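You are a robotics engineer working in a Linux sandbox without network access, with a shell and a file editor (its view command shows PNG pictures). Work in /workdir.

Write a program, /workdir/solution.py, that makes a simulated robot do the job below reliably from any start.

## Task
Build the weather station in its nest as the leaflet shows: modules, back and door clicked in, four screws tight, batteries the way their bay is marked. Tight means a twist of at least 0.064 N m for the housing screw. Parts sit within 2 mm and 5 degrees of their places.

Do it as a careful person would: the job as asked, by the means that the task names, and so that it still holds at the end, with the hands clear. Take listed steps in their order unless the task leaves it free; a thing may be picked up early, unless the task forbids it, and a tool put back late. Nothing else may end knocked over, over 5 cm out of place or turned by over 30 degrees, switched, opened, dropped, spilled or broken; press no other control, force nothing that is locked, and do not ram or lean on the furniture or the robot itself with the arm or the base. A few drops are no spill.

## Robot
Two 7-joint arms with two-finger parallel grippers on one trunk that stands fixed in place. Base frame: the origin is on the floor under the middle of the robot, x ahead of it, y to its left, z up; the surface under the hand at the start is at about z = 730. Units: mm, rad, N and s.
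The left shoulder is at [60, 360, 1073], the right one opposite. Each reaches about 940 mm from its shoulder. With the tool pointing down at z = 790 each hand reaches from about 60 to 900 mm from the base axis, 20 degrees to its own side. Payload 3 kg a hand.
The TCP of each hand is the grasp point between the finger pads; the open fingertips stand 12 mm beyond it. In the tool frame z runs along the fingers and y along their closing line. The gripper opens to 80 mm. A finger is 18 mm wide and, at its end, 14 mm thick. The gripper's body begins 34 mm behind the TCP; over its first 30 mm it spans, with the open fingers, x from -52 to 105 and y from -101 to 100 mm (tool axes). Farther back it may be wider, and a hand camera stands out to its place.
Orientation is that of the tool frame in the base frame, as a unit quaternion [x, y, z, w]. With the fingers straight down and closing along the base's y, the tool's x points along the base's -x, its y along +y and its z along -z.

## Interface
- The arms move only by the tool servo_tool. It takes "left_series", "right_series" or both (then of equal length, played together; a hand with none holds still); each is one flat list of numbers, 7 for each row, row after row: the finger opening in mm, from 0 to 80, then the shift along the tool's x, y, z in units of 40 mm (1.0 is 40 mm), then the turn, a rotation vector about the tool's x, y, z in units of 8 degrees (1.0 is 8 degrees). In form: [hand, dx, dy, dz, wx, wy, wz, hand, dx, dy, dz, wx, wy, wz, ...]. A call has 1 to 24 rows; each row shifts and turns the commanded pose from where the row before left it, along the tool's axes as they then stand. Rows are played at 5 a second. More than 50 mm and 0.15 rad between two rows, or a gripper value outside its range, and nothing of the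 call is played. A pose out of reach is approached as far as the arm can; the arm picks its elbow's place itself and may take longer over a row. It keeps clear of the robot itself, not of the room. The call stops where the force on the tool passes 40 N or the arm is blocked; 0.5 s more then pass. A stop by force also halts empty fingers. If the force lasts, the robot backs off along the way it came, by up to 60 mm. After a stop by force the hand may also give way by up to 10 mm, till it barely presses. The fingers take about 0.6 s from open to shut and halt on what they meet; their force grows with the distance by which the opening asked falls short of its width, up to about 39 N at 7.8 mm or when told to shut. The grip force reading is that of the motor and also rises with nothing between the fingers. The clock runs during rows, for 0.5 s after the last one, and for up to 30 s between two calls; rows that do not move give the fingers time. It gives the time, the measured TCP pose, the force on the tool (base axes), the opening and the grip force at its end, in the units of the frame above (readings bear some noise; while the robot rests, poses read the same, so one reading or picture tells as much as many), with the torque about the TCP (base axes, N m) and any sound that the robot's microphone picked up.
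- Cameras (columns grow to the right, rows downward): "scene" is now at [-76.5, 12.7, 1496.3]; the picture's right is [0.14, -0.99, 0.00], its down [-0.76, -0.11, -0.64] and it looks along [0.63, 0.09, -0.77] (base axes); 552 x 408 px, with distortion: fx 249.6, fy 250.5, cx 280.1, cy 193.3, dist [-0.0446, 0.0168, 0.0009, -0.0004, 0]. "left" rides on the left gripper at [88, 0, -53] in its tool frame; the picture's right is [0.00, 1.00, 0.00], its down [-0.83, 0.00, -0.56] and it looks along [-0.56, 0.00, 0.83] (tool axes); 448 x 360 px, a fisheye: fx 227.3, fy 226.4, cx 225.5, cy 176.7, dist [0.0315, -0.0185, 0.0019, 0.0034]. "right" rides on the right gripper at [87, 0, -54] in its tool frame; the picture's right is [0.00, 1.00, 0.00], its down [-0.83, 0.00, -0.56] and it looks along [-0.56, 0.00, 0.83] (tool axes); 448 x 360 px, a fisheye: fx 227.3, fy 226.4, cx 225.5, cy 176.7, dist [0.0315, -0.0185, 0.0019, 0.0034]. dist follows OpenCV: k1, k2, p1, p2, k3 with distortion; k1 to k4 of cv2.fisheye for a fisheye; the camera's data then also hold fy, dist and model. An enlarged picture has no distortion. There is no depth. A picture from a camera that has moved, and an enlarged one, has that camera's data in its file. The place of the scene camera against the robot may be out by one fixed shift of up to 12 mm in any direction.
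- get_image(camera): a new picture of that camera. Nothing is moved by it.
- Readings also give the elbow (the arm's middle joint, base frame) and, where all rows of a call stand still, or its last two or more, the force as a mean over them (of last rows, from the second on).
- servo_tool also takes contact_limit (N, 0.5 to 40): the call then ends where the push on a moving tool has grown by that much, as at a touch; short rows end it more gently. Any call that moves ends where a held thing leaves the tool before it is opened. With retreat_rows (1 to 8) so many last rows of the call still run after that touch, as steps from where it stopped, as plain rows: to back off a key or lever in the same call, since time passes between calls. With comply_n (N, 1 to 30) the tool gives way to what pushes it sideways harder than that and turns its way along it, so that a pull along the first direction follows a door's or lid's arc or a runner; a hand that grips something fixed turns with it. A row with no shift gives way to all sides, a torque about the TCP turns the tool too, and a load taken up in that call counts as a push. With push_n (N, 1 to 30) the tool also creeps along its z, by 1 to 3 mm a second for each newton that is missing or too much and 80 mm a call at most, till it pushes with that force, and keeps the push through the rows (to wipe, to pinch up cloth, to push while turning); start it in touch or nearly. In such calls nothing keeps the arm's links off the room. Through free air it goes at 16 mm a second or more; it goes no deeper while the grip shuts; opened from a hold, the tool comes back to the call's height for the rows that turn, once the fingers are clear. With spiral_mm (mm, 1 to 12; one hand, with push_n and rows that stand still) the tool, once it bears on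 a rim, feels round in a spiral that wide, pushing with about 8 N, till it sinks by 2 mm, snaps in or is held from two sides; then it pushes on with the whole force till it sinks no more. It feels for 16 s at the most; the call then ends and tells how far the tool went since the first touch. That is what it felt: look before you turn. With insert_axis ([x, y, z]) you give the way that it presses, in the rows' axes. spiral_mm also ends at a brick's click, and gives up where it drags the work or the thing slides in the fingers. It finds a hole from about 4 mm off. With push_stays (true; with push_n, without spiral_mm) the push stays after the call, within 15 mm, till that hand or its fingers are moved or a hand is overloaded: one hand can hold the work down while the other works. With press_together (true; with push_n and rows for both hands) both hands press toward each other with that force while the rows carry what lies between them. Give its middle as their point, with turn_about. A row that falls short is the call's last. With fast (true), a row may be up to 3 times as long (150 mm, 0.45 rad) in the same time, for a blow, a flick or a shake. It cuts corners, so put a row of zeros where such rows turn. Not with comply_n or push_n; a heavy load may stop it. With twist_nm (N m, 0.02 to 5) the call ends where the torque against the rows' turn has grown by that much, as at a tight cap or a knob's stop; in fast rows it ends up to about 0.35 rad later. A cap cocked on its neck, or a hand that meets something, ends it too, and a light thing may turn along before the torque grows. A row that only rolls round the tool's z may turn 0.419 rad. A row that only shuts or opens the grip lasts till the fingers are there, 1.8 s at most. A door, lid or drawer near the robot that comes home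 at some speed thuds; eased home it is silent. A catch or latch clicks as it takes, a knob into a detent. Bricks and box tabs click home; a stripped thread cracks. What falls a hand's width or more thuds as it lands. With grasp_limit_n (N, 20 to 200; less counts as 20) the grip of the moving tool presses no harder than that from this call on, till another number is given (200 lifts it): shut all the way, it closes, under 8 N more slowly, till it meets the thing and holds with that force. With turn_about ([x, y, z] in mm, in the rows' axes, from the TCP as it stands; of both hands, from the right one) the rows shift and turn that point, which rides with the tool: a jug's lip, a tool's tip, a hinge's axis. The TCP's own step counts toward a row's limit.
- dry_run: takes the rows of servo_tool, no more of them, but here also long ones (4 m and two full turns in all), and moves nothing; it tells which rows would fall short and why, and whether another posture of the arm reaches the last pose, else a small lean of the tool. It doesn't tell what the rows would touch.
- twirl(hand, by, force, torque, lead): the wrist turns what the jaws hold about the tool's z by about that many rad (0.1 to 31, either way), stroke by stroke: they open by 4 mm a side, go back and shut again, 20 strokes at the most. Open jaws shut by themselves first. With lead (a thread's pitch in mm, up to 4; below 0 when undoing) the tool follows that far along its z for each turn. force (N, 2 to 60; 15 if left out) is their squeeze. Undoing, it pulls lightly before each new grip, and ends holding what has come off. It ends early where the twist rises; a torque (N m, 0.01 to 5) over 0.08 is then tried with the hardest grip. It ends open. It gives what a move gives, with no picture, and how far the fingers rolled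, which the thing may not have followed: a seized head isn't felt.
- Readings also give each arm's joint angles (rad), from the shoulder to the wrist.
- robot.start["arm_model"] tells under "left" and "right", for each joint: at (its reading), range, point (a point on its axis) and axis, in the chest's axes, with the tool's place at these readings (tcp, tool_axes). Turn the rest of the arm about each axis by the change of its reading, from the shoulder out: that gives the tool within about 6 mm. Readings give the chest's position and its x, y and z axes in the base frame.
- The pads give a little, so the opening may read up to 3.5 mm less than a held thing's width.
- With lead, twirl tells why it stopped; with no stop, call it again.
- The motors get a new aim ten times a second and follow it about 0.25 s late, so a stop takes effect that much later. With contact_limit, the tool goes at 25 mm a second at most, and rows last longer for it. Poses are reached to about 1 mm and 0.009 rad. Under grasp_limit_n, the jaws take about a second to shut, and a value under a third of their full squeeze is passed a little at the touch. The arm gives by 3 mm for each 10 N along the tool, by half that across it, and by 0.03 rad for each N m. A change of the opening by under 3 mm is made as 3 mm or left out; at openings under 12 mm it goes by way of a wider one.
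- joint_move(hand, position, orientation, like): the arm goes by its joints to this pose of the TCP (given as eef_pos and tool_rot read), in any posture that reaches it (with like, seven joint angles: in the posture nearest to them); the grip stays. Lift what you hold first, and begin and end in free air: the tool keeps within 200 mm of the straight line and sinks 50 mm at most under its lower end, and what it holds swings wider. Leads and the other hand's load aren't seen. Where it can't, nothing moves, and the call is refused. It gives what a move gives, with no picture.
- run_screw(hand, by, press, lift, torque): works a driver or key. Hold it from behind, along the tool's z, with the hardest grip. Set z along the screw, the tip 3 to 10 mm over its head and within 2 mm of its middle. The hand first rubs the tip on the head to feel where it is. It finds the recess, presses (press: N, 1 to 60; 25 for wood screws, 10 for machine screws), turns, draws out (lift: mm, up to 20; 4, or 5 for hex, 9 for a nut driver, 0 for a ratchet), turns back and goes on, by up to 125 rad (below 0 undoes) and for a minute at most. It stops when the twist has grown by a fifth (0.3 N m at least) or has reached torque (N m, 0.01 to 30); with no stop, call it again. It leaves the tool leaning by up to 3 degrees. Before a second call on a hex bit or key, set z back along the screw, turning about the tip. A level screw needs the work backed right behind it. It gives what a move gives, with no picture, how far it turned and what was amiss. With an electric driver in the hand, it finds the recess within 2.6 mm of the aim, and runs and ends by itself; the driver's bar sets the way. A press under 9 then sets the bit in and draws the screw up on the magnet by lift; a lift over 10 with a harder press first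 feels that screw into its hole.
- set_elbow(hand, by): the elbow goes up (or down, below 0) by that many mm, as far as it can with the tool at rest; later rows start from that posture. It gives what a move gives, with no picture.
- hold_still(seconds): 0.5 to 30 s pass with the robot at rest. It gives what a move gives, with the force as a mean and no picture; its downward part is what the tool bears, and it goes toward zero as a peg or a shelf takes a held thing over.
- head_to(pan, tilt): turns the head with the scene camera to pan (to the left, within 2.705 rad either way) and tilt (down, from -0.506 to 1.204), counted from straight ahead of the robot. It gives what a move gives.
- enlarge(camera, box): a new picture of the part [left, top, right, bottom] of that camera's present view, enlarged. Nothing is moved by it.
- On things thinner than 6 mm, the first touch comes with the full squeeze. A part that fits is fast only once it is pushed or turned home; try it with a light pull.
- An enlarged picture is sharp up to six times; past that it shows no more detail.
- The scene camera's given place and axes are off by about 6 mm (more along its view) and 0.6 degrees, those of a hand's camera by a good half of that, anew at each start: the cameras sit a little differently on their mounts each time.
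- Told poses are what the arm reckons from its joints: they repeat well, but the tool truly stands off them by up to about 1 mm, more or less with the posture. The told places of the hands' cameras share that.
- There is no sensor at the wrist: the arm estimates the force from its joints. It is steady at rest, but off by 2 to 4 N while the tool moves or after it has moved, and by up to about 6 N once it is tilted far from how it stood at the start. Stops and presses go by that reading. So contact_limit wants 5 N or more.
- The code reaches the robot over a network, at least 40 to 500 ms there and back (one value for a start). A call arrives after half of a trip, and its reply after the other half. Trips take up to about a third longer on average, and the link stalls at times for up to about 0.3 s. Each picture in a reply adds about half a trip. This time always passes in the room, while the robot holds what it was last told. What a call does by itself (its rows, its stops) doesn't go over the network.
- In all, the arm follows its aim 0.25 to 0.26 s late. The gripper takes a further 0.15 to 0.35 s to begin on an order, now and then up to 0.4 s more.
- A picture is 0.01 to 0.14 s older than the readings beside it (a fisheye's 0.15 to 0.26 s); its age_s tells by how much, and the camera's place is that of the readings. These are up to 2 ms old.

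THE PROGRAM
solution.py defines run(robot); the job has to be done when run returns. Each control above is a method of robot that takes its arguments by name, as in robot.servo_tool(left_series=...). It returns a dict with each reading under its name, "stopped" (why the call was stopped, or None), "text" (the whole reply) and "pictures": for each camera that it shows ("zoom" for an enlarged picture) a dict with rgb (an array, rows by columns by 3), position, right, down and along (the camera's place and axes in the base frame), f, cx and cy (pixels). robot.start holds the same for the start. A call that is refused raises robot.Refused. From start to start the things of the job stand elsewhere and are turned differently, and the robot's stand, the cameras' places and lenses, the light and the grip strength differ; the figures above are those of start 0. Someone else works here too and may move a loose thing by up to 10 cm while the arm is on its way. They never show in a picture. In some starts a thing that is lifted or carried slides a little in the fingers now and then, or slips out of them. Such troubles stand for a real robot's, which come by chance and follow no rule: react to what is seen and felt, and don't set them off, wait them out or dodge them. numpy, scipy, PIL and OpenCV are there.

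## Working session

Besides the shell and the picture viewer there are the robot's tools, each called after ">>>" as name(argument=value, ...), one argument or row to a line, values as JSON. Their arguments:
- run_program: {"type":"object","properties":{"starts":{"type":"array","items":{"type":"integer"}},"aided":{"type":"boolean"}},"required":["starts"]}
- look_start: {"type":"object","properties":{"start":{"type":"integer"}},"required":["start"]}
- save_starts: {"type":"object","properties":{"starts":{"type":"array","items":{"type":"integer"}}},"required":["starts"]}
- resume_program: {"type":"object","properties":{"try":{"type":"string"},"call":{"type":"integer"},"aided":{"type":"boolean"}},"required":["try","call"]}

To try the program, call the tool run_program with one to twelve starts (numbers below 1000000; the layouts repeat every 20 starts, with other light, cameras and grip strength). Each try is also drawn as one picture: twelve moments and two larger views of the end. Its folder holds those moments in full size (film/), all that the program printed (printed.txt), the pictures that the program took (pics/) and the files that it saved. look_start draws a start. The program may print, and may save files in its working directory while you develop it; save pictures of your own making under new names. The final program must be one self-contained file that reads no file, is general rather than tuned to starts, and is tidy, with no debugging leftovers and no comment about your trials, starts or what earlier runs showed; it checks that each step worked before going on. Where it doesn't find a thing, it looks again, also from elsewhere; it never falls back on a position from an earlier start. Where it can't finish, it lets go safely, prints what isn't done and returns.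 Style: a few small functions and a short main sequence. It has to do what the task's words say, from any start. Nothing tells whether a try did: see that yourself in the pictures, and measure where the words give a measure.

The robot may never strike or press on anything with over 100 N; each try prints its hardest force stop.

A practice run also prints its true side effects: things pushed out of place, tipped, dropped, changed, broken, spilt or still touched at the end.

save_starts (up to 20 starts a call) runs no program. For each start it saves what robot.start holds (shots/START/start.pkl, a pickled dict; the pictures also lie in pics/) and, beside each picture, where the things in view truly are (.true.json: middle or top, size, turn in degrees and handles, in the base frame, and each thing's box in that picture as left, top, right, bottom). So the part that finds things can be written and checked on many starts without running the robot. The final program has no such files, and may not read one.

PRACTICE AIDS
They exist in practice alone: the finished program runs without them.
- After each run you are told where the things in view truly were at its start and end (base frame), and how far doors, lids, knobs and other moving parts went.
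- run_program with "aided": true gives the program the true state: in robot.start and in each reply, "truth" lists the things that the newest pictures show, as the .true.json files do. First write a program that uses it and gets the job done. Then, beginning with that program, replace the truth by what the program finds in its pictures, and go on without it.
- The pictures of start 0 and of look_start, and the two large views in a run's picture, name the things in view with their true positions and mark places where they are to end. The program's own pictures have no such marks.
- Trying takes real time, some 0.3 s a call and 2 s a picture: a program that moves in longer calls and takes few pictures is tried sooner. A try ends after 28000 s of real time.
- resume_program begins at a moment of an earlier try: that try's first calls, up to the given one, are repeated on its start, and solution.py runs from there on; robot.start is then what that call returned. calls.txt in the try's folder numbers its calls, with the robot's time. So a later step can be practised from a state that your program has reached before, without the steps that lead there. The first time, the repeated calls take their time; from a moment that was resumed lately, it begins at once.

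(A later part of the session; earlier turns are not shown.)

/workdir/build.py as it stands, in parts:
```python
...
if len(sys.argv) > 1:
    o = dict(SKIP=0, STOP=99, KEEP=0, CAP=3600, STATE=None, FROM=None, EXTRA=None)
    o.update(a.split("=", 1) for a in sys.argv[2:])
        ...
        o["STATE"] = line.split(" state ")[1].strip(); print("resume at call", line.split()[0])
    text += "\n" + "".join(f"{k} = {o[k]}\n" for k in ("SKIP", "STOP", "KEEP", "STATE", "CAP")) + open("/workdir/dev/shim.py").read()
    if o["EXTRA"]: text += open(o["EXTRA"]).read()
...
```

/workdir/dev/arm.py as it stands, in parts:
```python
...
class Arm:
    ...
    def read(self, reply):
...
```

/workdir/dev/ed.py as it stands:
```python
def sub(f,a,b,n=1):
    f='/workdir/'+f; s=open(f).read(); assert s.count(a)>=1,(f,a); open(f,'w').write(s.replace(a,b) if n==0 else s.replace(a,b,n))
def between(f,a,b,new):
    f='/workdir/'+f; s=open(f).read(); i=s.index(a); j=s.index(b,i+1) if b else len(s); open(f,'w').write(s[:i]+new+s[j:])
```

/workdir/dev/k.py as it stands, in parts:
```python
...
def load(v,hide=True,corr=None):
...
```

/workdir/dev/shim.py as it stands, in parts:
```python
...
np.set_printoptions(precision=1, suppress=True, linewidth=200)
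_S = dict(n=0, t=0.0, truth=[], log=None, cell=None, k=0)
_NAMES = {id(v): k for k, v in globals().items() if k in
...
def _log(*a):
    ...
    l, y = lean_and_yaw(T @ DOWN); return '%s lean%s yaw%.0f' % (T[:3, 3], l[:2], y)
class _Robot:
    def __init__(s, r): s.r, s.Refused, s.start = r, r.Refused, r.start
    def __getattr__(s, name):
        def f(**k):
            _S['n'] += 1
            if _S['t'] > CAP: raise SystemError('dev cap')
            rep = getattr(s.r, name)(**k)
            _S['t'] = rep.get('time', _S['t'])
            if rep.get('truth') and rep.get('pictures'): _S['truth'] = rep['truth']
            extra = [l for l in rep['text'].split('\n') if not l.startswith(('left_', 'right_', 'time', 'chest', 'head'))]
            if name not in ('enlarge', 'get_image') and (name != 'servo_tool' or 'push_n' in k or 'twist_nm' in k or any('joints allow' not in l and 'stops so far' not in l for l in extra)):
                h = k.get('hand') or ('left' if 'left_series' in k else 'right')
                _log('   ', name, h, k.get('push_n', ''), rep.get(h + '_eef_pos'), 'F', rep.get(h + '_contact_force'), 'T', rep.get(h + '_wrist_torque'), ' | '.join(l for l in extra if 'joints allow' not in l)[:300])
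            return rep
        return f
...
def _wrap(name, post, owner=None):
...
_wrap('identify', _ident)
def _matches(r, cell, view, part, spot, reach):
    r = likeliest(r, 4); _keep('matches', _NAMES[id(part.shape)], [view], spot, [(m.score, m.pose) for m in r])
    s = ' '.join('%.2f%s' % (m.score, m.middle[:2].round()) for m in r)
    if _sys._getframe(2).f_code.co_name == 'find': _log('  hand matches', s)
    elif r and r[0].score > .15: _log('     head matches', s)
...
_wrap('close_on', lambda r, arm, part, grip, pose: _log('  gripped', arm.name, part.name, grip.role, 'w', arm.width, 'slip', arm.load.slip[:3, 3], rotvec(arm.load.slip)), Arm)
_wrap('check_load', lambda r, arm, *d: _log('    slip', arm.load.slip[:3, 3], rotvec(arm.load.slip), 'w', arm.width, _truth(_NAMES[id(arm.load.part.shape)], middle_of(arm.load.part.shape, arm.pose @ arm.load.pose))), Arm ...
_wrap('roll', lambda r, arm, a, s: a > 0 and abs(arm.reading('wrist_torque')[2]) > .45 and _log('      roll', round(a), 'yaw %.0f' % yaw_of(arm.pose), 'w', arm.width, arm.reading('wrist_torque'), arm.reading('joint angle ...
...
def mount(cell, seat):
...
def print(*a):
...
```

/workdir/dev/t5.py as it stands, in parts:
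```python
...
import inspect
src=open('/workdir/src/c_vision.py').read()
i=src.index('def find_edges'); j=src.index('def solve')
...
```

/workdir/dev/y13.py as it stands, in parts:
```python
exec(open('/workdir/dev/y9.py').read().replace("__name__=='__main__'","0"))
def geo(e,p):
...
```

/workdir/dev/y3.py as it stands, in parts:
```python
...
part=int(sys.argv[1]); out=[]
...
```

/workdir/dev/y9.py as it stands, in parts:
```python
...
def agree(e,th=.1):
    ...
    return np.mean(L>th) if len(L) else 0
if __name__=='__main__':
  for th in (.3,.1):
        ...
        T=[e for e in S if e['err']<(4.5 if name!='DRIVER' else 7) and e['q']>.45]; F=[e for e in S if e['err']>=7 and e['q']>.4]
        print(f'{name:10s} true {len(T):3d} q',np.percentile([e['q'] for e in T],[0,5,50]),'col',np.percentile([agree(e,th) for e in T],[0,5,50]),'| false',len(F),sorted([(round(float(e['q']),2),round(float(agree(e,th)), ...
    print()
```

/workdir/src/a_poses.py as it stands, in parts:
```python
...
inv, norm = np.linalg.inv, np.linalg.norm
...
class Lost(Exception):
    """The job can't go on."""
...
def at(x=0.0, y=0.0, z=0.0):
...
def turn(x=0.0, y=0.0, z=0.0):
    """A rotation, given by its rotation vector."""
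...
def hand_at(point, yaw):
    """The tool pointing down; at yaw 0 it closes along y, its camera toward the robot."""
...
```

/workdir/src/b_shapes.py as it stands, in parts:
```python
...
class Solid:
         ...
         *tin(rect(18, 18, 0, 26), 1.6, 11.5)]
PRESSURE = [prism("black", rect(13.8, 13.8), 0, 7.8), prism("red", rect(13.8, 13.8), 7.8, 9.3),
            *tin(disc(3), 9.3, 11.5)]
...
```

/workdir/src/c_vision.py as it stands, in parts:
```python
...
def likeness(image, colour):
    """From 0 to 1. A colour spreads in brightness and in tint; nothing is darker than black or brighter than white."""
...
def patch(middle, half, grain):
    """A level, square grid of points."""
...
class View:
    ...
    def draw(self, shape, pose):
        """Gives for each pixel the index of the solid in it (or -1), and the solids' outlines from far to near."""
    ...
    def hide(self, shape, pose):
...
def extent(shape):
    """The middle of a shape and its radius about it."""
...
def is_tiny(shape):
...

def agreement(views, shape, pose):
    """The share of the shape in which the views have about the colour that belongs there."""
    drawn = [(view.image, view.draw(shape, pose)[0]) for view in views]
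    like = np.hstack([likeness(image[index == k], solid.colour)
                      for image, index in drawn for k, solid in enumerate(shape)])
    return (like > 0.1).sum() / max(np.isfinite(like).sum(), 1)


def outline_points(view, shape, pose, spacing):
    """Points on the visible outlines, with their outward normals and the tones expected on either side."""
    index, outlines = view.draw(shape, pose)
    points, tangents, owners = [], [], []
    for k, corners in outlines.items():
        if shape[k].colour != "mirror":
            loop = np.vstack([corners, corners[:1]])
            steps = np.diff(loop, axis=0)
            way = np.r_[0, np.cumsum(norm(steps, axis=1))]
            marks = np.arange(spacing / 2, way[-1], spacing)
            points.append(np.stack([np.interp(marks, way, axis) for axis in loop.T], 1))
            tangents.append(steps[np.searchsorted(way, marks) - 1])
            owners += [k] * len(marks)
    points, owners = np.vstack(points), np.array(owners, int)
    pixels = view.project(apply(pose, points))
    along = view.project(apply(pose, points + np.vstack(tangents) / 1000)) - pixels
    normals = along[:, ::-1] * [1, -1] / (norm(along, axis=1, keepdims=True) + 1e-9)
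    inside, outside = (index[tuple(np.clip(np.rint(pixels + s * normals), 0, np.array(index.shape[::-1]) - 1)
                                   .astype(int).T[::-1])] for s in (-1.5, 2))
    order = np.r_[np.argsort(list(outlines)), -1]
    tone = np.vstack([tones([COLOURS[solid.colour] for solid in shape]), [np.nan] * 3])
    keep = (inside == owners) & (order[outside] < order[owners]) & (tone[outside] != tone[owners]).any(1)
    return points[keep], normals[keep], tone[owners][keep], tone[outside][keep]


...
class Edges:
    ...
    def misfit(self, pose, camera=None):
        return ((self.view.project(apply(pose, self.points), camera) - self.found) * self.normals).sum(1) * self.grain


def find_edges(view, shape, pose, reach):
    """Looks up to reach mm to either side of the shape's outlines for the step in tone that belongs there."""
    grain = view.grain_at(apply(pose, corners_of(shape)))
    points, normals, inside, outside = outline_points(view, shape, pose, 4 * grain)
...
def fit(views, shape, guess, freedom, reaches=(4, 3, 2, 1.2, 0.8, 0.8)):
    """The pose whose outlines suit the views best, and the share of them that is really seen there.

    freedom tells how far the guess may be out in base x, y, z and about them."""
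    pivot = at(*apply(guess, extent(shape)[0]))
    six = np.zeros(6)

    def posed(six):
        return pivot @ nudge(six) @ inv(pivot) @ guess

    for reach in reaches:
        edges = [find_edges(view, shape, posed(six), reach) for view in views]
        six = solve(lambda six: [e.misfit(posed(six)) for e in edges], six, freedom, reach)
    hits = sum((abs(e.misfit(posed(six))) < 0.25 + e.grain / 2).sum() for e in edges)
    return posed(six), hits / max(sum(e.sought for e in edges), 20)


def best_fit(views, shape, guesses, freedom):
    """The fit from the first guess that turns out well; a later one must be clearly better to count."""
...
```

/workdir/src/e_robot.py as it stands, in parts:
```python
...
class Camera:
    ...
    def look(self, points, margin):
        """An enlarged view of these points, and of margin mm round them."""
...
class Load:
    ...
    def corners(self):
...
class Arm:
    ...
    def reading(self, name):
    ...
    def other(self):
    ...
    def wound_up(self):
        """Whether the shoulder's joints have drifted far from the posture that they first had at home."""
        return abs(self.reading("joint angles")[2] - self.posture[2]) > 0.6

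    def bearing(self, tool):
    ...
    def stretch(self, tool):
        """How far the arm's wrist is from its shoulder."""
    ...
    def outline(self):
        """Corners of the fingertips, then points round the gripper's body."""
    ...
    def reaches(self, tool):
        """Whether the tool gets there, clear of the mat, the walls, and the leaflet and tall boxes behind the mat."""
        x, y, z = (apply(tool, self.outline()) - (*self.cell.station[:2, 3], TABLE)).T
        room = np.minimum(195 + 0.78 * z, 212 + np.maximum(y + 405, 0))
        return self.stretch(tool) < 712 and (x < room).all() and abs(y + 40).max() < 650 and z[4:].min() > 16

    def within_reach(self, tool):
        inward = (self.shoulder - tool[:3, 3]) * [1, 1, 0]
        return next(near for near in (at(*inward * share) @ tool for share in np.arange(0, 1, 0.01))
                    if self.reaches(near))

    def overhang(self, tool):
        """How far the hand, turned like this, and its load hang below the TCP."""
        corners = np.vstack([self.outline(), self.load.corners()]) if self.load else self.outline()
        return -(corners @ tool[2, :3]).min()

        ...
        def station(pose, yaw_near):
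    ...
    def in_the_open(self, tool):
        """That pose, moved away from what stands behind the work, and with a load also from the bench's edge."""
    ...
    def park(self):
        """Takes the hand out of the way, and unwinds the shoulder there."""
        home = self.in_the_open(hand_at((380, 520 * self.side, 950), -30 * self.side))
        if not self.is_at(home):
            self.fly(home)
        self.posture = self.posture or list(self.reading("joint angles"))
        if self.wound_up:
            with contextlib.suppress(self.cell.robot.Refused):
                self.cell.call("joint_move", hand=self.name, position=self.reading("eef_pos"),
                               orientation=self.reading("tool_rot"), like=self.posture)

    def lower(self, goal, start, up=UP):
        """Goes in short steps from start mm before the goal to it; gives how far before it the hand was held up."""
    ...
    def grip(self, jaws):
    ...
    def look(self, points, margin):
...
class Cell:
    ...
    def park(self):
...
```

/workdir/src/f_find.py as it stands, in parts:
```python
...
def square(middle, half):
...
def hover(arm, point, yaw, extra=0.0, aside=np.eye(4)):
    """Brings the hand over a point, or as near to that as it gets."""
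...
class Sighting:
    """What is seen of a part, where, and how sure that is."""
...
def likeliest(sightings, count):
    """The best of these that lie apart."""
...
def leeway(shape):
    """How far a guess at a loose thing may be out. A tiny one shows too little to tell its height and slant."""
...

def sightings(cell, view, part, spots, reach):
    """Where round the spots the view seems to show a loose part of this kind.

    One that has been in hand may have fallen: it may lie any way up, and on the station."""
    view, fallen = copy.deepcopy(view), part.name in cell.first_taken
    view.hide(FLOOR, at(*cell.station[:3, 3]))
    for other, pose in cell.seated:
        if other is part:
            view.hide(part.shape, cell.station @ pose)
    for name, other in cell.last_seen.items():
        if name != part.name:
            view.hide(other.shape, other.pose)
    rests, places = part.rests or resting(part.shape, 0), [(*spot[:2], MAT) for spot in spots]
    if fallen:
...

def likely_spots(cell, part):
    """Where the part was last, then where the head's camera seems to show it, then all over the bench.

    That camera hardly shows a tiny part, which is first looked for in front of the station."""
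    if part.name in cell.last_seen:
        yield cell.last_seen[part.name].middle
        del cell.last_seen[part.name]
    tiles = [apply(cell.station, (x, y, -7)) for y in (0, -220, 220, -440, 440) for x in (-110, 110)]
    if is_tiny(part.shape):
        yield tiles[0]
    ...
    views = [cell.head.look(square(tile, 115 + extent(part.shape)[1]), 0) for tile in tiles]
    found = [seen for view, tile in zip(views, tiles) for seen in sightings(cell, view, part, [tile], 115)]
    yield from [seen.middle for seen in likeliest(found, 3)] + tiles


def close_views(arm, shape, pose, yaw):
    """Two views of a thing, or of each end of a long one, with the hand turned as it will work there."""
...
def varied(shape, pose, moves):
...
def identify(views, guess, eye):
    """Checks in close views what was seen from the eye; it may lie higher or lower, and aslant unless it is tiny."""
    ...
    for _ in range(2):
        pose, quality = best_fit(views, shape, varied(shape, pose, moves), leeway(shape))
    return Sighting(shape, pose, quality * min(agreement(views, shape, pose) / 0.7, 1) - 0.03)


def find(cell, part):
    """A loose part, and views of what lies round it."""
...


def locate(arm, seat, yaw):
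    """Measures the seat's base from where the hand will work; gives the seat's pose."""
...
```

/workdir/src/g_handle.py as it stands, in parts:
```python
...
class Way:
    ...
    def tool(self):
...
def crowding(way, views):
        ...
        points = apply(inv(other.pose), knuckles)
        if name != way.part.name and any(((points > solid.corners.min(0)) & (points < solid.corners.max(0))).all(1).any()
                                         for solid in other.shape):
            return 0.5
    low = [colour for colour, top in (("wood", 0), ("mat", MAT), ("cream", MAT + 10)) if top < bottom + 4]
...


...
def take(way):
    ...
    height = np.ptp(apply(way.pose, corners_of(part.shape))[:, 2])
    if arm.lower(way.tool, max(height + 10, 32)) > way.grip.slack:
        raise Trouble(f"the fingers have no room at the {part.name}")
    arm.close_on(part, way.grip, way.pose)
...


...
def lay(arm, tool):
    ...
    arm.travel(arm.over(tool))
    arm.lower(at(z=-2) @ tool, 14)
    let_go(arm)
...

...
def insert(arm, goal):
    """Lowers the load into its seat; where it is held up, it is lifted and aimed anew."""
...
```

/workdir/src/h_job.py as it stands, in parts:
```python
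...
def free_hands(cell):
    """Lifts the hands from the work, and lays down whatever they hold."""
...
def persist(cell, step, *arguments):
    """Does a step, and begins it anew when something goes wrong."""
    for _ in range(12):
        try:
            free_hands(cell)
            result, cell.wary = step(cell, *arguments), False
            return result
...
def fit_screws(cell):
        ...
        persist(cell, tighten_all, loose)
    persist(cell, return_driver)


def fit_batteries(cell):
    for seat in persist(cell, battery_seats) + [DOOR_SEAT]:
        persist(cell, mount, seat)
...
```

```bash
cd /workdir && cat > dev/z2.py <<'E'
exec(open('/workdir/dev/y9.py').read().replace("__name__=='__main__'","0"))
f=lambda e:e['S'][:,0].sum()/e['S'][:,1].sum()*min(1,agree(e)/.7)
for name in ('BATTERY','PRESSURE'):
  S=[e for e in E if e['name']==name]
  F=sorted([e for e in S if e['err']>=15],key=lambda e:-f(e))[:6]
  for e in F: print(name,e['run'],e['n'],round(f(e),2),np.round(e['alone'],2),np.round(e['res'],2),e['S'].tolist())
  T=[e for e in S if e['err']<5 and f(e)>.55]
  print(np.percentile([np.mean(e['alone']) for e in T],[0,2,5,50]),np.percentile([np.mean(e['res']) for e in T],[0,2,5,50]))
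E
python3 dev/z2.py
```

```text
BATTERY 057_start311 1392 0.56 [0.7  0.75] [0.4 0.4] [[0, 107], [176, 210]]
BATTERY 057_start311 1447 0.49 [0.91 0.7 ] [0.   0.37] [[0, 64], [75, 90]]
BATTERY 057_start311 1447 0.48 [0.91 0.7 ] [0.   0.38] [[0, 65], [75, 91]]
BATTERY 058_start314 1394 0.44 [0.79 0.7 ] [0.38 0.37] [[0, 109], [146, 220]]
BATTERY 057_start311 1422 0.43 [0.94 0.66] [0.   0.39] [[0, 93], [79, 91]]
BATTERY 057_start311 1624 0.42 [0.05 0.13] [0.24 0.21] [[32, 86], [81, 186]]
[0.62 0.74 0.78 0.9 ] [0.36 0.37 0.4  0.48]
PRESSURE 058_start324 563 0.48 [0.76 0.29] [0.27 0.2 ] [[67, 108], [22, 76]]
PRESSURE 058_start324 584 0.45 [0.92 0.9 ] [0.25 0.25] [[15, 34], [74, 142]]
PRESSURE 058_start324 584 0.44 [0.92 0.9 ] [0.26 0.23] [[10, 46], [79, 139]]
PRESSURE 058_start312 515 0.44 [0.77 0.73] [0.3  0.28] [[41, 112], [47, 81], [1, 1]]
PRESSURE 058_start324 599 0.4 [0.9  0.93] [0.22 0.2 ] [[4, 75], [75, 89], [0, 1]]
PRESSURE 058_start324 574 0.34 [0.94 0.92] [0.3 0.2] [[15, 68], [44, 80], [0, 18]]
[0.77 0.82 0.86 0.96] [0.42 0.48 0.49 0.56]
```

```bash
cd /workdir && python3 dev/y11.py
```

```text
BACK       true  34 q [0.72 0.75 0.84] col [0.81 0.85 0.89] | false 0 []
BACKLIGHT  true  52 q [0.82 0.83 0.96] col [0.86 0.9  0.98] | false 0 []
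BATTERY    true  74 q [0.51 0.56 0.71] col [0.55 0.57 0.65] | false 27 [(0.58, 0.8), (0.5, 0.69), (0.58, 0.54), (0.41, 0.75), (0.5, 0.55)]
BOARD      true  35 q [0.65 0.73 0.8 ] col [0.75 0.77 0.81] | false 0 []
DOOR       true  28 q [0.83 0.84 0.87] col [0.98 0.98 0.98] | false 0 []
DRIVER     true 108 q [0.61 0.64 0.74] col [0.77 0.78 0.86] | false 0 []
GLASS      true  41 q [0.65 0.85 0.92] col [0.81 0.82 0.89] | false 2 [(0.42, 0.48), (0.41, 0.49)]
KEYS       true  45 q [0.69 0.73 0.95] col [0.91 0.94 0.96] | false 56 [(0.45, 0.72), (0.59, 0.43), (0.61, 0.4), (0.65, 0.36), (0.62, 0.37)]
PRESSURE   true  53 q [0.84 0.87 0.96] col [0.58 0.84 0.94] | false 16 [(0.46, 0.67), (0.45, 0.65), (0.42, 0.67), (0.44, 0.31), (0.46, 0.23)]
RADIO      true  58 q [0.82 0.85 0.95] col [0.85 0.87 0.91] | false 3 [(0.42, 0.61), (0.47, 0.0), (0.47, 0.0)]
SPEAKER    true  44 q [0.63 0.77 0.83] col [0.18 0.2  0.68] | false 0 []

BACK       true  34 q [0.72 0.75 0.84] col [0.88 0.88 0.93] | false 0 []
BACKLIGHT  true  52 q [0.82 0.83 0.96] col [0.87 0.91 0.99] | false 0 []
BATTERY    true  74 q [0.51 0.56 0.71] col [0.6  0.64 0.7 ] | false 27 [(0.58, 0.91), (0.58, 0.75), (0.5, 0.83), (0.5, 0.77), (0.54, 0.7)]
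BOARD      true  35 q [0.65 0.73 0.8 ] col [0.75 0.78 0.8 ] | false 0 []
DOOR       true  28 q [0.83 0.84 0.87] col [0.99 0.99 0.99] | false 0 []
DRIVER     true 108 q [0.61 0.64 0.74] col [0.87 0.89 0.92] | false 0 []
GLASS      true  41 q [0.65 0.85 0.92] col [0.81 0.83 0.89] | false 2 [(0.42, 0.5), (0.41, 0.51)]
KEYS       true  45 q [0.69 0.73 0.95] col [0.92 0.95 0.97] | false 56 [(0.45, 0.73), (0.59, 0.44), (0.61, 0.41), (0.65, 0.37), (0.62, 0.38)]
PRESSURE   true  53 q [0.84 0.87 0.96] col [0.83 0.91 0.95] | false 16 [(0.42, 0.58), (0.46, 0.48), (0.44, 0.48), (0.45, 0.46), (0.42, 0.45)]
RADIO      true  58 q [0.82 0.85 0.95] col [0.9  0.94 0.97] | false 3 [(0.42, 0.51), (0.47, 0.11), (0.47, 0.05)]
SPEAKER    true  44 q [0.63 0.77 0.83] col [0.36 0.37 0.79] | false 0 []
```

```bash
cd /workdir && cat > /tmp/e2.py <<'E'
import sys; sys.path.insert(0,'dev')
from ed import *
between('src/c_vision.py','def agreement(','def outline_points(','')
sub('src/c_vision.py','''* self.normals).sum(1) * self.grain

''','''* self.normals).sum(1) * self.grain

    def hits(self, pose):
        return (abs(self.misfit(pose)) < 0.25 + self.grain / 2).sum()

''')
sub('src/c_vision.py','''    hits = sum((abs(e.misfit(posed(six))) < 0.25 + e.grain / 2).sum() for e in edges)
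    return posed(six), hits / max(sum(e.sought for e in edges), 20)
''','''    return posed(six), sum(e.hits(posed(six)) for e in edges) / max(sum(e.sought for e in edges), 20)


def agreement(views, shape, pose):
    """From 0 to 1: whether the views show the shape's colours where they belong, and each with its outline."""
    drawn = [(view.image, view.draw(shape, pose)[0]) for view in views]
    like = np.hstack([likeness(image[index == k], solid.colour)
                      for image, index in drawn for k, solid in enumerate(shape)])
    counts = []
    for colour in {solid.colour for solid in shape} - {"mirror"}:
        singled = [solid if solid.colour == colour else Solid("mirror", solid.corners) for solid in shape]
        edges = [find_edges(view, singled, pose, 0.8) for view in views]
        counts.append(np.sum([(e.hits(pose), e.sought) for e in edges], axis=0) + (0.5, 1))
    hits, sought = np.transpose(counts)
    outlined = np.exp(np.average(np.log(hits / sought), weights=np.sqrt(sought)))
    return outlined * min((like > 0.1).sum() / (0.7 * np.isfinite(like).sum() + 1), 1)
''')
sub('src/f_find.py','''        pose, quality = best_fit(views, shape, varied(shape, pose, moves), leeway(shape))
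    return Sighting(shape, pose, quality * min(agreement(views, shape, pose) / 0.7, 1) - 0.03)''','''        pose = best_fit(views, shape, varied(shape, pose, moves), leeway(shape))[0]
    return Sighting(shape, pose, agreement(views, shape, pose))''')
E
python3 /tmp/e2.py; cat > dev/z3.py <<'E'
exec(open('/workdir/dev/k.py').read())
k=sys.argv[1]; E=pickle.load(open(f'/workdir/dev/y8_{k}.pkl','rb'))
for e in E:
    shape=globals()[e['name']]; V=[load(v) for v in e['views']]; pose=e['pose']
    if e['name']=='BATTERY':
        moves = [at(), at(4), at(-4), at(0, 4), at(0, -4), turn(z=12), turn(z=-12)]
        pose,q=best_fit(V,shape,varied(shape,pose,moves),leeway(shape))
    e['A']=agreement(V,shape,pose)
pickle.dump(E,open(f'/workdir/dev/y8_{k}.pkl','wb'))
E
cat > dev/z4.py <<'E'
exec(open('/workdir/dev/y9.py').read().replace("__name__=='__main__'","0"))
f=lambda e:e['A']
for name in sorted({e['name'] for e in E}):
        S=[e for e in E if e['name']==name]
        G={}
        for e in S: G.setdefault((e['run'],e['n']),[]).append(e)
        T=[max((e for e in g if e['err']<7),key=f) for g in G.values() if any(e['err']<7 and e['q']>.45 for e in g)]; F=[e for e in S if e['err']>=15]
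        print(f'  {name:10s} true {len(T):3d}',np.percentile([f(e) for e in T],[0,2,5,50]),'| false',len(F),np.sort([f(e) for e in F])[::-1][:6])
for e in E:
    if e['name']=='SPEAKER' and e['run']=='059_start346': print(e['n'],e['pose'][2,2].round(2),round(e['A'],2),round(e['q'],2),round(e['err'],1))
E
time (python3 dev/z3.py 0 & python3 dev/z3.py 1; wait); python3 dev/z4.py
```

```text
  BACK       true  34 [0.76 0.77 0.79 0.87] | false 0 []
  BACKLIGHT  true  52 [0.73 0.74 0.75 0.86] | false 3 [0.06 0.04 0.04]
  BATTERY    true  77 [0.58 0.61 0.63 0.72] | false 90 [0.42 0.38 0.36 0.36 0.34 0.33]
  BOARD      true  35 [0.69 0.71 0.72 0.78] | false 0 []
  DOOR       true  28 [0.86 0.86 0.87 0.88] | false 0 []
  DRIVER     true 108 [0.56 0.58 0.6  0.68] | false 7 [0.17 0.12 0.11 0.09 0.08 0.08]
  GLASS      true  41 [0.71 0.77 0.83 0.94] | false 12 [0.2  0.19 0.18 0.17 0.16 0.16]
  KEYS       true  45 [0.71 0.72 0.74 0.93] | false 66 [0.35 0.34 0.33 0.33 0.33 0.32]
  PRESSURE   true  53 [0.74 0.82 0.82 0.92] | false 31 [0.45 0.45 0.43 0.36 0.29 0.29]
  RADIO      true  58 [0.72 0.77 0.79 0.92] | false 22 [0.4  0.4  0.37 0.35 0.35 0.34]
  SPEAKER    true  44 [0.67 0.78 0.81 0.85] | false 0 []
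247 1.0 0.87 0.84 1.8
279 -1.0 0.77 0.79 9.9
279 -0.77 0.65 0.65 10.6
338 -0.99 0.83 0.88 10.0
338 -0.99 0.84 0.88 10.0
338 -0.8 0.63 0.63 9.9
338 1.0 0.89 0.87 1.0
398 -0.99 0.83 0.87 9.5
398 -0.99 0.83 0.87 9.5
398 -0.79 0.64 0.63 9.6
398 1.0 0.87 0.84 1.0
457 -0.99 0.81 0.85 9.7
457 -0.99 0.82 0.85 9.7
457 -0.79 0.63 0.63 10.0
457 1.0 0.86 0.81 0.7
516 -0.99 0.73 0.75 9.4
516 -0.99 0.75 0.77 9.3
516 -0.78 0.64 0.63 9.9
516 1.0 0.67 0.63 1.0
578 -0.99 0.84 0.89 9.3
578 -0.99 0.85 0.89 9.3
578 -0.78 0.63 0.62 9.2
578 1.0 0.86 0.85 1.3
637 -0.99 0.83 0.87 10.0
637 -0.99 0.83 0.87 10.0
637 -0.81 0.64 0.63 10.2
637 1.0 0.88 0.83 1.2
697 -0.99 0.84 0.88 9.4
697 -0.99 0.84 0.88 9.4
697 -0.79 0.64 0.65 9.5
697 1.0 0.87 0.85 0.8
758 -0.99 0.84 0.88 9.6
758 -0.99 0.84 0.88 9.7
758 -0.79 0.64 0.64 9.9
758 1.0 0.86 0.85 1.2
817 -0.99 0.83 0.87 9.7
817 -0.99 0.83 0.87 9.8
817 -0.79 0.63 0.63 9.8
817 1.0 0.88 0.83 1.2
real	1m24.543s
user	2m3.581s
sys	0m3.985s
```

```bash
cd /workdir && cat > /tmp/e3.py <<'E'
import sys; sys.path.insert(0,'dev')
from ed import *
sub('src/f_find.py','''def sightings(cell, view, part, spots, reach):
    """Where round the spots the view seems to show a loose part of this kind.

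    One that has been in hand may have fallen: it may lie any way up, and on the station."""
    view, fallen = copy.deepcopy(view), part.name in cell.first_taken
''','''def sightings(cell, view, part, spots, reach, fallen):
    """Where round the spots the view seems to show a loose part of this kind.

    One that may have fallen may lie any way up, and on the station."""
    view = copy.deepcopy(view)
''')
sub('src/f_find.py','def likely_spots(cell, part):','def likely_spots(cell, part, fallen):')
sub('src/f_find.py','sightings(cell, view, part, [tile], 115)]','sightings(cell, view, part, [tile], 115, fallen)]')
between('src/f_find.py','def find(cell, part):','def locate(','''def look_round(cell, part, spot, fallen, thorough):
    """The part if it lies near this spot, and views of what lies round it."""
    arm = min(cell.arms, key=lambda arm: norm(spot - arm.shoulder))
    aside = -70 * arm.side * thorough
    hover(arm, spot, arm.bearing(at(*spot)) + aside, 90)
    wide = arm.look(square(spot, 115 + extent(part.shape)[1]), 0)
    guesses = [cell.last_seen[part.name]] if part.name in cell.last_seen else []
    guesses += sightings(cell, wide, part, patch(spot, 80, 80).reshape(-1, 3), 42, fallen)
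    least, count = (0.04, 5) if thorough else (0.08, 3)
    for guess in likeliest([guess for guess in guesses if guess.score > least], count):
        views = close_views(arm, guess.shape, guess.pose, arm.bearing(at(*guess.middle)) + aside)
        rivals = [identify(views, rival, wide.camera[:3, 3]) for rival in guesses
                  if norm((rival.middle - guess.middle)[:2]) < 12]
        if sure := [seen for seen in rivals if seen.score > 0.5]:
            seen = max(sure, key=lambda seen: seen.score + 0.06 * seen.pose[2, 2] * (not is_tiny(seen.shape)))
            cell.last_seen[part.name] = Sighting(seen.shape, seen.pose)
            for view in [wide, *views]:
                view.hide(seen.shape, seen.pose)
            return seen, [wide, *views]


def find(cell, part):
    """Searches the bench; a second search is made from another side, and follows up fainter signs."""
    for thorough in (False, True):
        fallen = thorough or part.name in cell.first_taken
        for spot in likely_spots(cell, part, fallen):
            if found := look_round(cell, part, spot, fallen, thorough):
                return found
    raise Lost(f"no {part.name} is to be found")


''')
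sub('src/e_robot.py','''        return self.stretch(tool) < 712 and (x < room).all() and abs(y + 40).max() < 650 and z[4:].min() > 16
''','''        return 220 < self.stretch(tool) < 712 and (x < room).all() and abs(y + 40).max() < 650 and z[4:].min() > 16
''')
between('src/e_robot.py','    def within_reach(','    def overhang(','''    def within_reach(self, tool):
        """That pose, moved toward the middle of the arm's room till the tool gets there."""
        inward = np.r_[(430, 250 * self.side) - tool[:2, 3], 0]
        nearer = [at(*inward * share) @ tool for share in np.linspace(0, 1, 100)]
        return next(filter(self.reaches, nearer), nearer[-1])

''')
sub('src/e_robot.py','''        home = self.in_the_open(hand_at((380, 520 * self.side, 950), -30 * self.side))''',
'''        home = self.in_the_open(hand_at((380, (330 if self.load else 520) * self.side, 950), -30 * self.side))''')
sub('src/e_robot.py','''"""Takes the hand out of the way, and unwinds the shoulder there."""''','''"""Takes the hand out of the way, a load not beyond the mat, and unwinds the shoulder there."""''')
sub('src/g_handle.py','''    if arm.lower(way.tool, max(height + 10, 32)) > way.grip.slack:
''','''    if arm.lower(way.tool, max(height + 10, 32)) > way.grip.slack or norm(arm.reading("contact_force")[:2]) > 14:
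''')
sub('src/g_handle.py','arm.lower(at(z=-2) @ tool, 14)','arm.lower(at(z=-1) @ tool, 14)')
sub('src/g_handle.py','''        if name != way.part.name and any(((points > solid.corners.min(0)) & (points < solid.corners.max(0))).all(1).any()
                                         for solid in other.shape):
            return 0.5''','''        inside = [((points > solid.corners.min(0)) & (points < solid.corners.max(0))).all(1) for solid in other.shape]
        if name != way.part.name and np.any(inside):
            return 0.5''')
sub('src/h_job.py','''    for _ in range(12):
        try:
            free_hands(cell)
''','''    for attempt in range(18):
        try:
            free_hands(cell)
            if attempt and any(arm.wound_up for arm in cell.arms):
                cell.park()
''')
sub('src/h_job.py','''    persist(cell, return_driver)
''','''    try:
        persist(cell, return_driver)
    except Lost as reason:
        print(f"The screwdriver is not put back, because {reason}.")
''')
sub('src/e_robot.py','return abs(self.reading("joint angles")[2] - self.posture[2]) > 0.6','return bool(self.posture) and abs(self.reading("joint angles")[2] - self.posture[2]) > 0.6')
sub('dev/shim.py','def _matches(r, cell, view, part, spot, reach):','def _matches(r, cell, view, part, spot, reach, fallen):')
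sub('dev/shim.py',"co_name == 'find':","co_name == 'look_round':")
E
python3 /tmp/e3.py; python3 build.py dev; awk 'length>120{print FILENAME": "FNR}' src/*.py; grep -h "lower" runs/059_*/log.txt | grep -o "F \[.*\]" | python3 -c "
import sys,numpy as np
F=np.array([eval(l[2:]) for l in sys.stdin]); print(len(F), np.percentile(np.linalg.norm(F[:,:2],axis=1),[50,90,95,99,100]))"; grep -h -B1 "gripped" runs/05[789]_*/log.txt | grep lower | grep -o "F \[.*\]" | python3 -c "
import sys,numpy as np
F=np.array([eval(l[2:]) for l in sys.stdin]); print(len(F), np.percentile(np.linalg.norm(F[:,:2],axis=1),[50,90,95,99,100]), np.sort(np.linalg.norm(F[:,:2],axis=1))[-12:])"
```

```text
1677 lines
677 [ 1.5         2.83406991  3.39113315  4.64361635 20.33051893]
888 [1.39641941 2.64764046 3.13847097 4.11195387 5.49181209] [4.02616443 4.10365691 4.10487515 4.15932687 4.25205833 4.38634244
 4.41021541 4.45982062 4.60977223 4.84148737 5.12445119 5.49181209]
```

```bash
cd /workdir && grep -h "left the\|leaves\|slipped\|PRINT" runs/059_*/log.txt | cut -c1-220 | sort -k3 | awk '!s[$4$5$6$7$8$9$10$11]++' | head -20; cat > /tmp/e4.py <<'E'
import sys; sys.path.insert(0,'dev')
from ed import *
sub('src/g_handle.py','[:2]) > 14:','[:2]) > 10:')
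sub('build.py','CAP=3600,','CAP=3600, DROP=0,')
sub('build.py','"STATE", "CAP")','"STATE", "CAP", "DROP")')
sub('dev/shim.py','''            rep = getattr(s.r, name)(**k)
''','''            rep = _drop(s, k) if name == 'servo_tool' and _S['due'] else None
            rep = rep or getattr(s.r, name)(**k)
''')
sub('dev/shim.py',"cell=None, k=0)","cell=None, k=0, due={}, rng=None)")
sub('dev/shim.py','class _Robot:','''def _drop(s, k):
    h = 'left' if 'left_series' in k else 'right'; arm = _S['cell'].arms[h == 'right']
    if h not in _S['due']: return
    if not arm.load: del _S['due'][h]; return
    rows = np.reshape(k[h + '_series'], (-1, 7)).copy(); r = max(_S['due'][h], 0)
    if r >= len(rows) - 3 or len(k) > 1 or arm.jaws > 0 or arm.other.load or abs(rows[:, 1:]).sum() < .5:
        _S['due'][h] -= max(len(rows) - 3, 0); return
    del _S['due'][h]
    rows = rows[:r + 4]; rows[r:, 0] = min(arm.width + 7, 80)
    s.r.servo_tool(**{h + '_series': [float(v) for v in rows.ravel()]}); _S['n'] += 1
    rep = s.r.servo_tool(**{h + '_series': [0.] * 7})
    _log('INJECTED DROP', arm.load.part.name, rep[h + '_eef_pos'])
    return dict(rep, stopped='injected drop')
def _schedule(r, arm, part, grip, pose):
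    _S['rng'] = _S['rng'] or np.random.default_rng(int(abs(arm.camera.mount[0, 3]) * 1e4))
    g = _S['rng']
    if g.random() < DROP: _S['due'][arm.name] = int(g.uniform(0, 20) if g.random() < .6 else g.uniform(20, 60))
class _Robot:''')
sub('dev/shim.py',"_wrap('check_load',","_wrap('close_on', _schedule, Arm)\n_wrap('check_load',")
E
python3 /tmp/e4.py; python3 build.py dev CAP=6000 DROP=0.2
```

```text
#1427 2455s     servo_tool left  [476.7, 483.0, 970.5] F [0.5, 0.6, -0.6] T [-0.06, -0.1, -0.05] stopped in row 13 (left hand): the held thing left the tool; the commanded pose is now the measured one
#384 479s     servo_tool left  [499.6, 295.4, 806.2] F [-0.2, -1.4, -2.0] T [0.09, 0.05, -0.21] stopped in row 4 (left hand): the held thing left the tool; the commanded pose is now the measured one
#178 226s     servo_tool left  [509.7, 95.9, 824.9] F [-0.2, 0.1, -1.4] T [-0.02, 0.06, -0.09] stopped in row 2 (left hand): the held thing left the tool; the commanded pose is now the measured one
#136 166s     servo_tool left  [512.0, 50.7, 806.6] F [-0.8, -0.6, -0.8] T [-0.02, 0.11, 0.02] stopped in row 9 (left hand): the held thing left the tool; the commanded pose is now the measured one
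#864 1209s     servo_tool left  [519.4, 373.3, 898.2] F [-1.1, -0.8, 0.0] T [-0.04, -0.11, 0.1] heard: thud | stopped in row 5 (left hand): the held thing left the tool; the commanded pose is now the measured one
#833 1076s     servo_tool left  [525.0, -161.7, 807.5] F [0.8, -0.4, -2.1] T [0.01, 0.13, -0.1] stops so far: 1, the hardest at 40 N | stopped in row 4 (left hand): the held thing left the tool; the commanded pose is now
#210 298s     servo_tool left  [567.9, -64.4, 806.1] F [1.0, 2.8, -0.4] T [-0.44, 0.06, -0.03] stopped in row 9 (left hand): the held thing left the tool; the commanded pose is now the measured one
#208 271s     servo_tool left  [599.7, 345.9, 805.4] F [-1.4, -0.1, -1.4] T [-0.1, -0.15, -0.03] stopped in row 4 (left hand): the held thing left the tool; the commanded pose is now the measured one
#436 622s     servo_tool right  [615.5, -181.8, 807.7] F [1.2, 0.1, 0.3] T [0.14, 0.13, -0.08] stopped in row 6 (right hand): the held thing left the tool; the commanded pose is now the measured one
#272 303s     servo_tool right  [619.3, -119.6, 813.6] F [2.0, -0.7, 1.1] T [0.04, 0.25, 0.11] stopped in row 7 (right hand): the held thing left the tool; the commanded pose is now the measured one
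#1448 2545s     servo_tool right  [624.8, -303.3, 810.3] F [0.3, -0.1, -0.7] T [-0.07, -0.06, 0.06] stops so far: 1, the hardest at 40 N | stopped in row 4 (right hand): the held thing left the tool; the commanded pose i
#1397 2475s     servo_tool right  [699.2, -306.0, 810.0] F [1.0, 0.9, 0.3] T [-0.07, 0.01, 0.16] stops so far: 1, the hardest at 40 N | stopped in row 4 (right hand): the held thing left the tool; the commanded pose is n
#864 1209s PRINT Stopped, because it went wrong again and again. Not done: the inner parts and the back; the screws; the batteries and the door.
#955 1299s PRINT Stopped, because no screw is to be found. Not done: the screws; the batteries and the door.
#1383 2360s PRINT The weather station is built.
#1448 2518s PRINT Trying again: the fingers have no room at the battery.
#768 1175s PRINT Trying again: the key block can't be brought to lie well.
#1433 2464s PRINT Trying again: the left hand fell short of its aim.
#1427 2455s PRINT Trying again: the left hand was stopped: stopped in row 13 (left hand): the held thing left the tool; the commanded pose is now the measured one.
#535 734s PRINT Trying again: the radio module has slipped out.
1697 lines
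```

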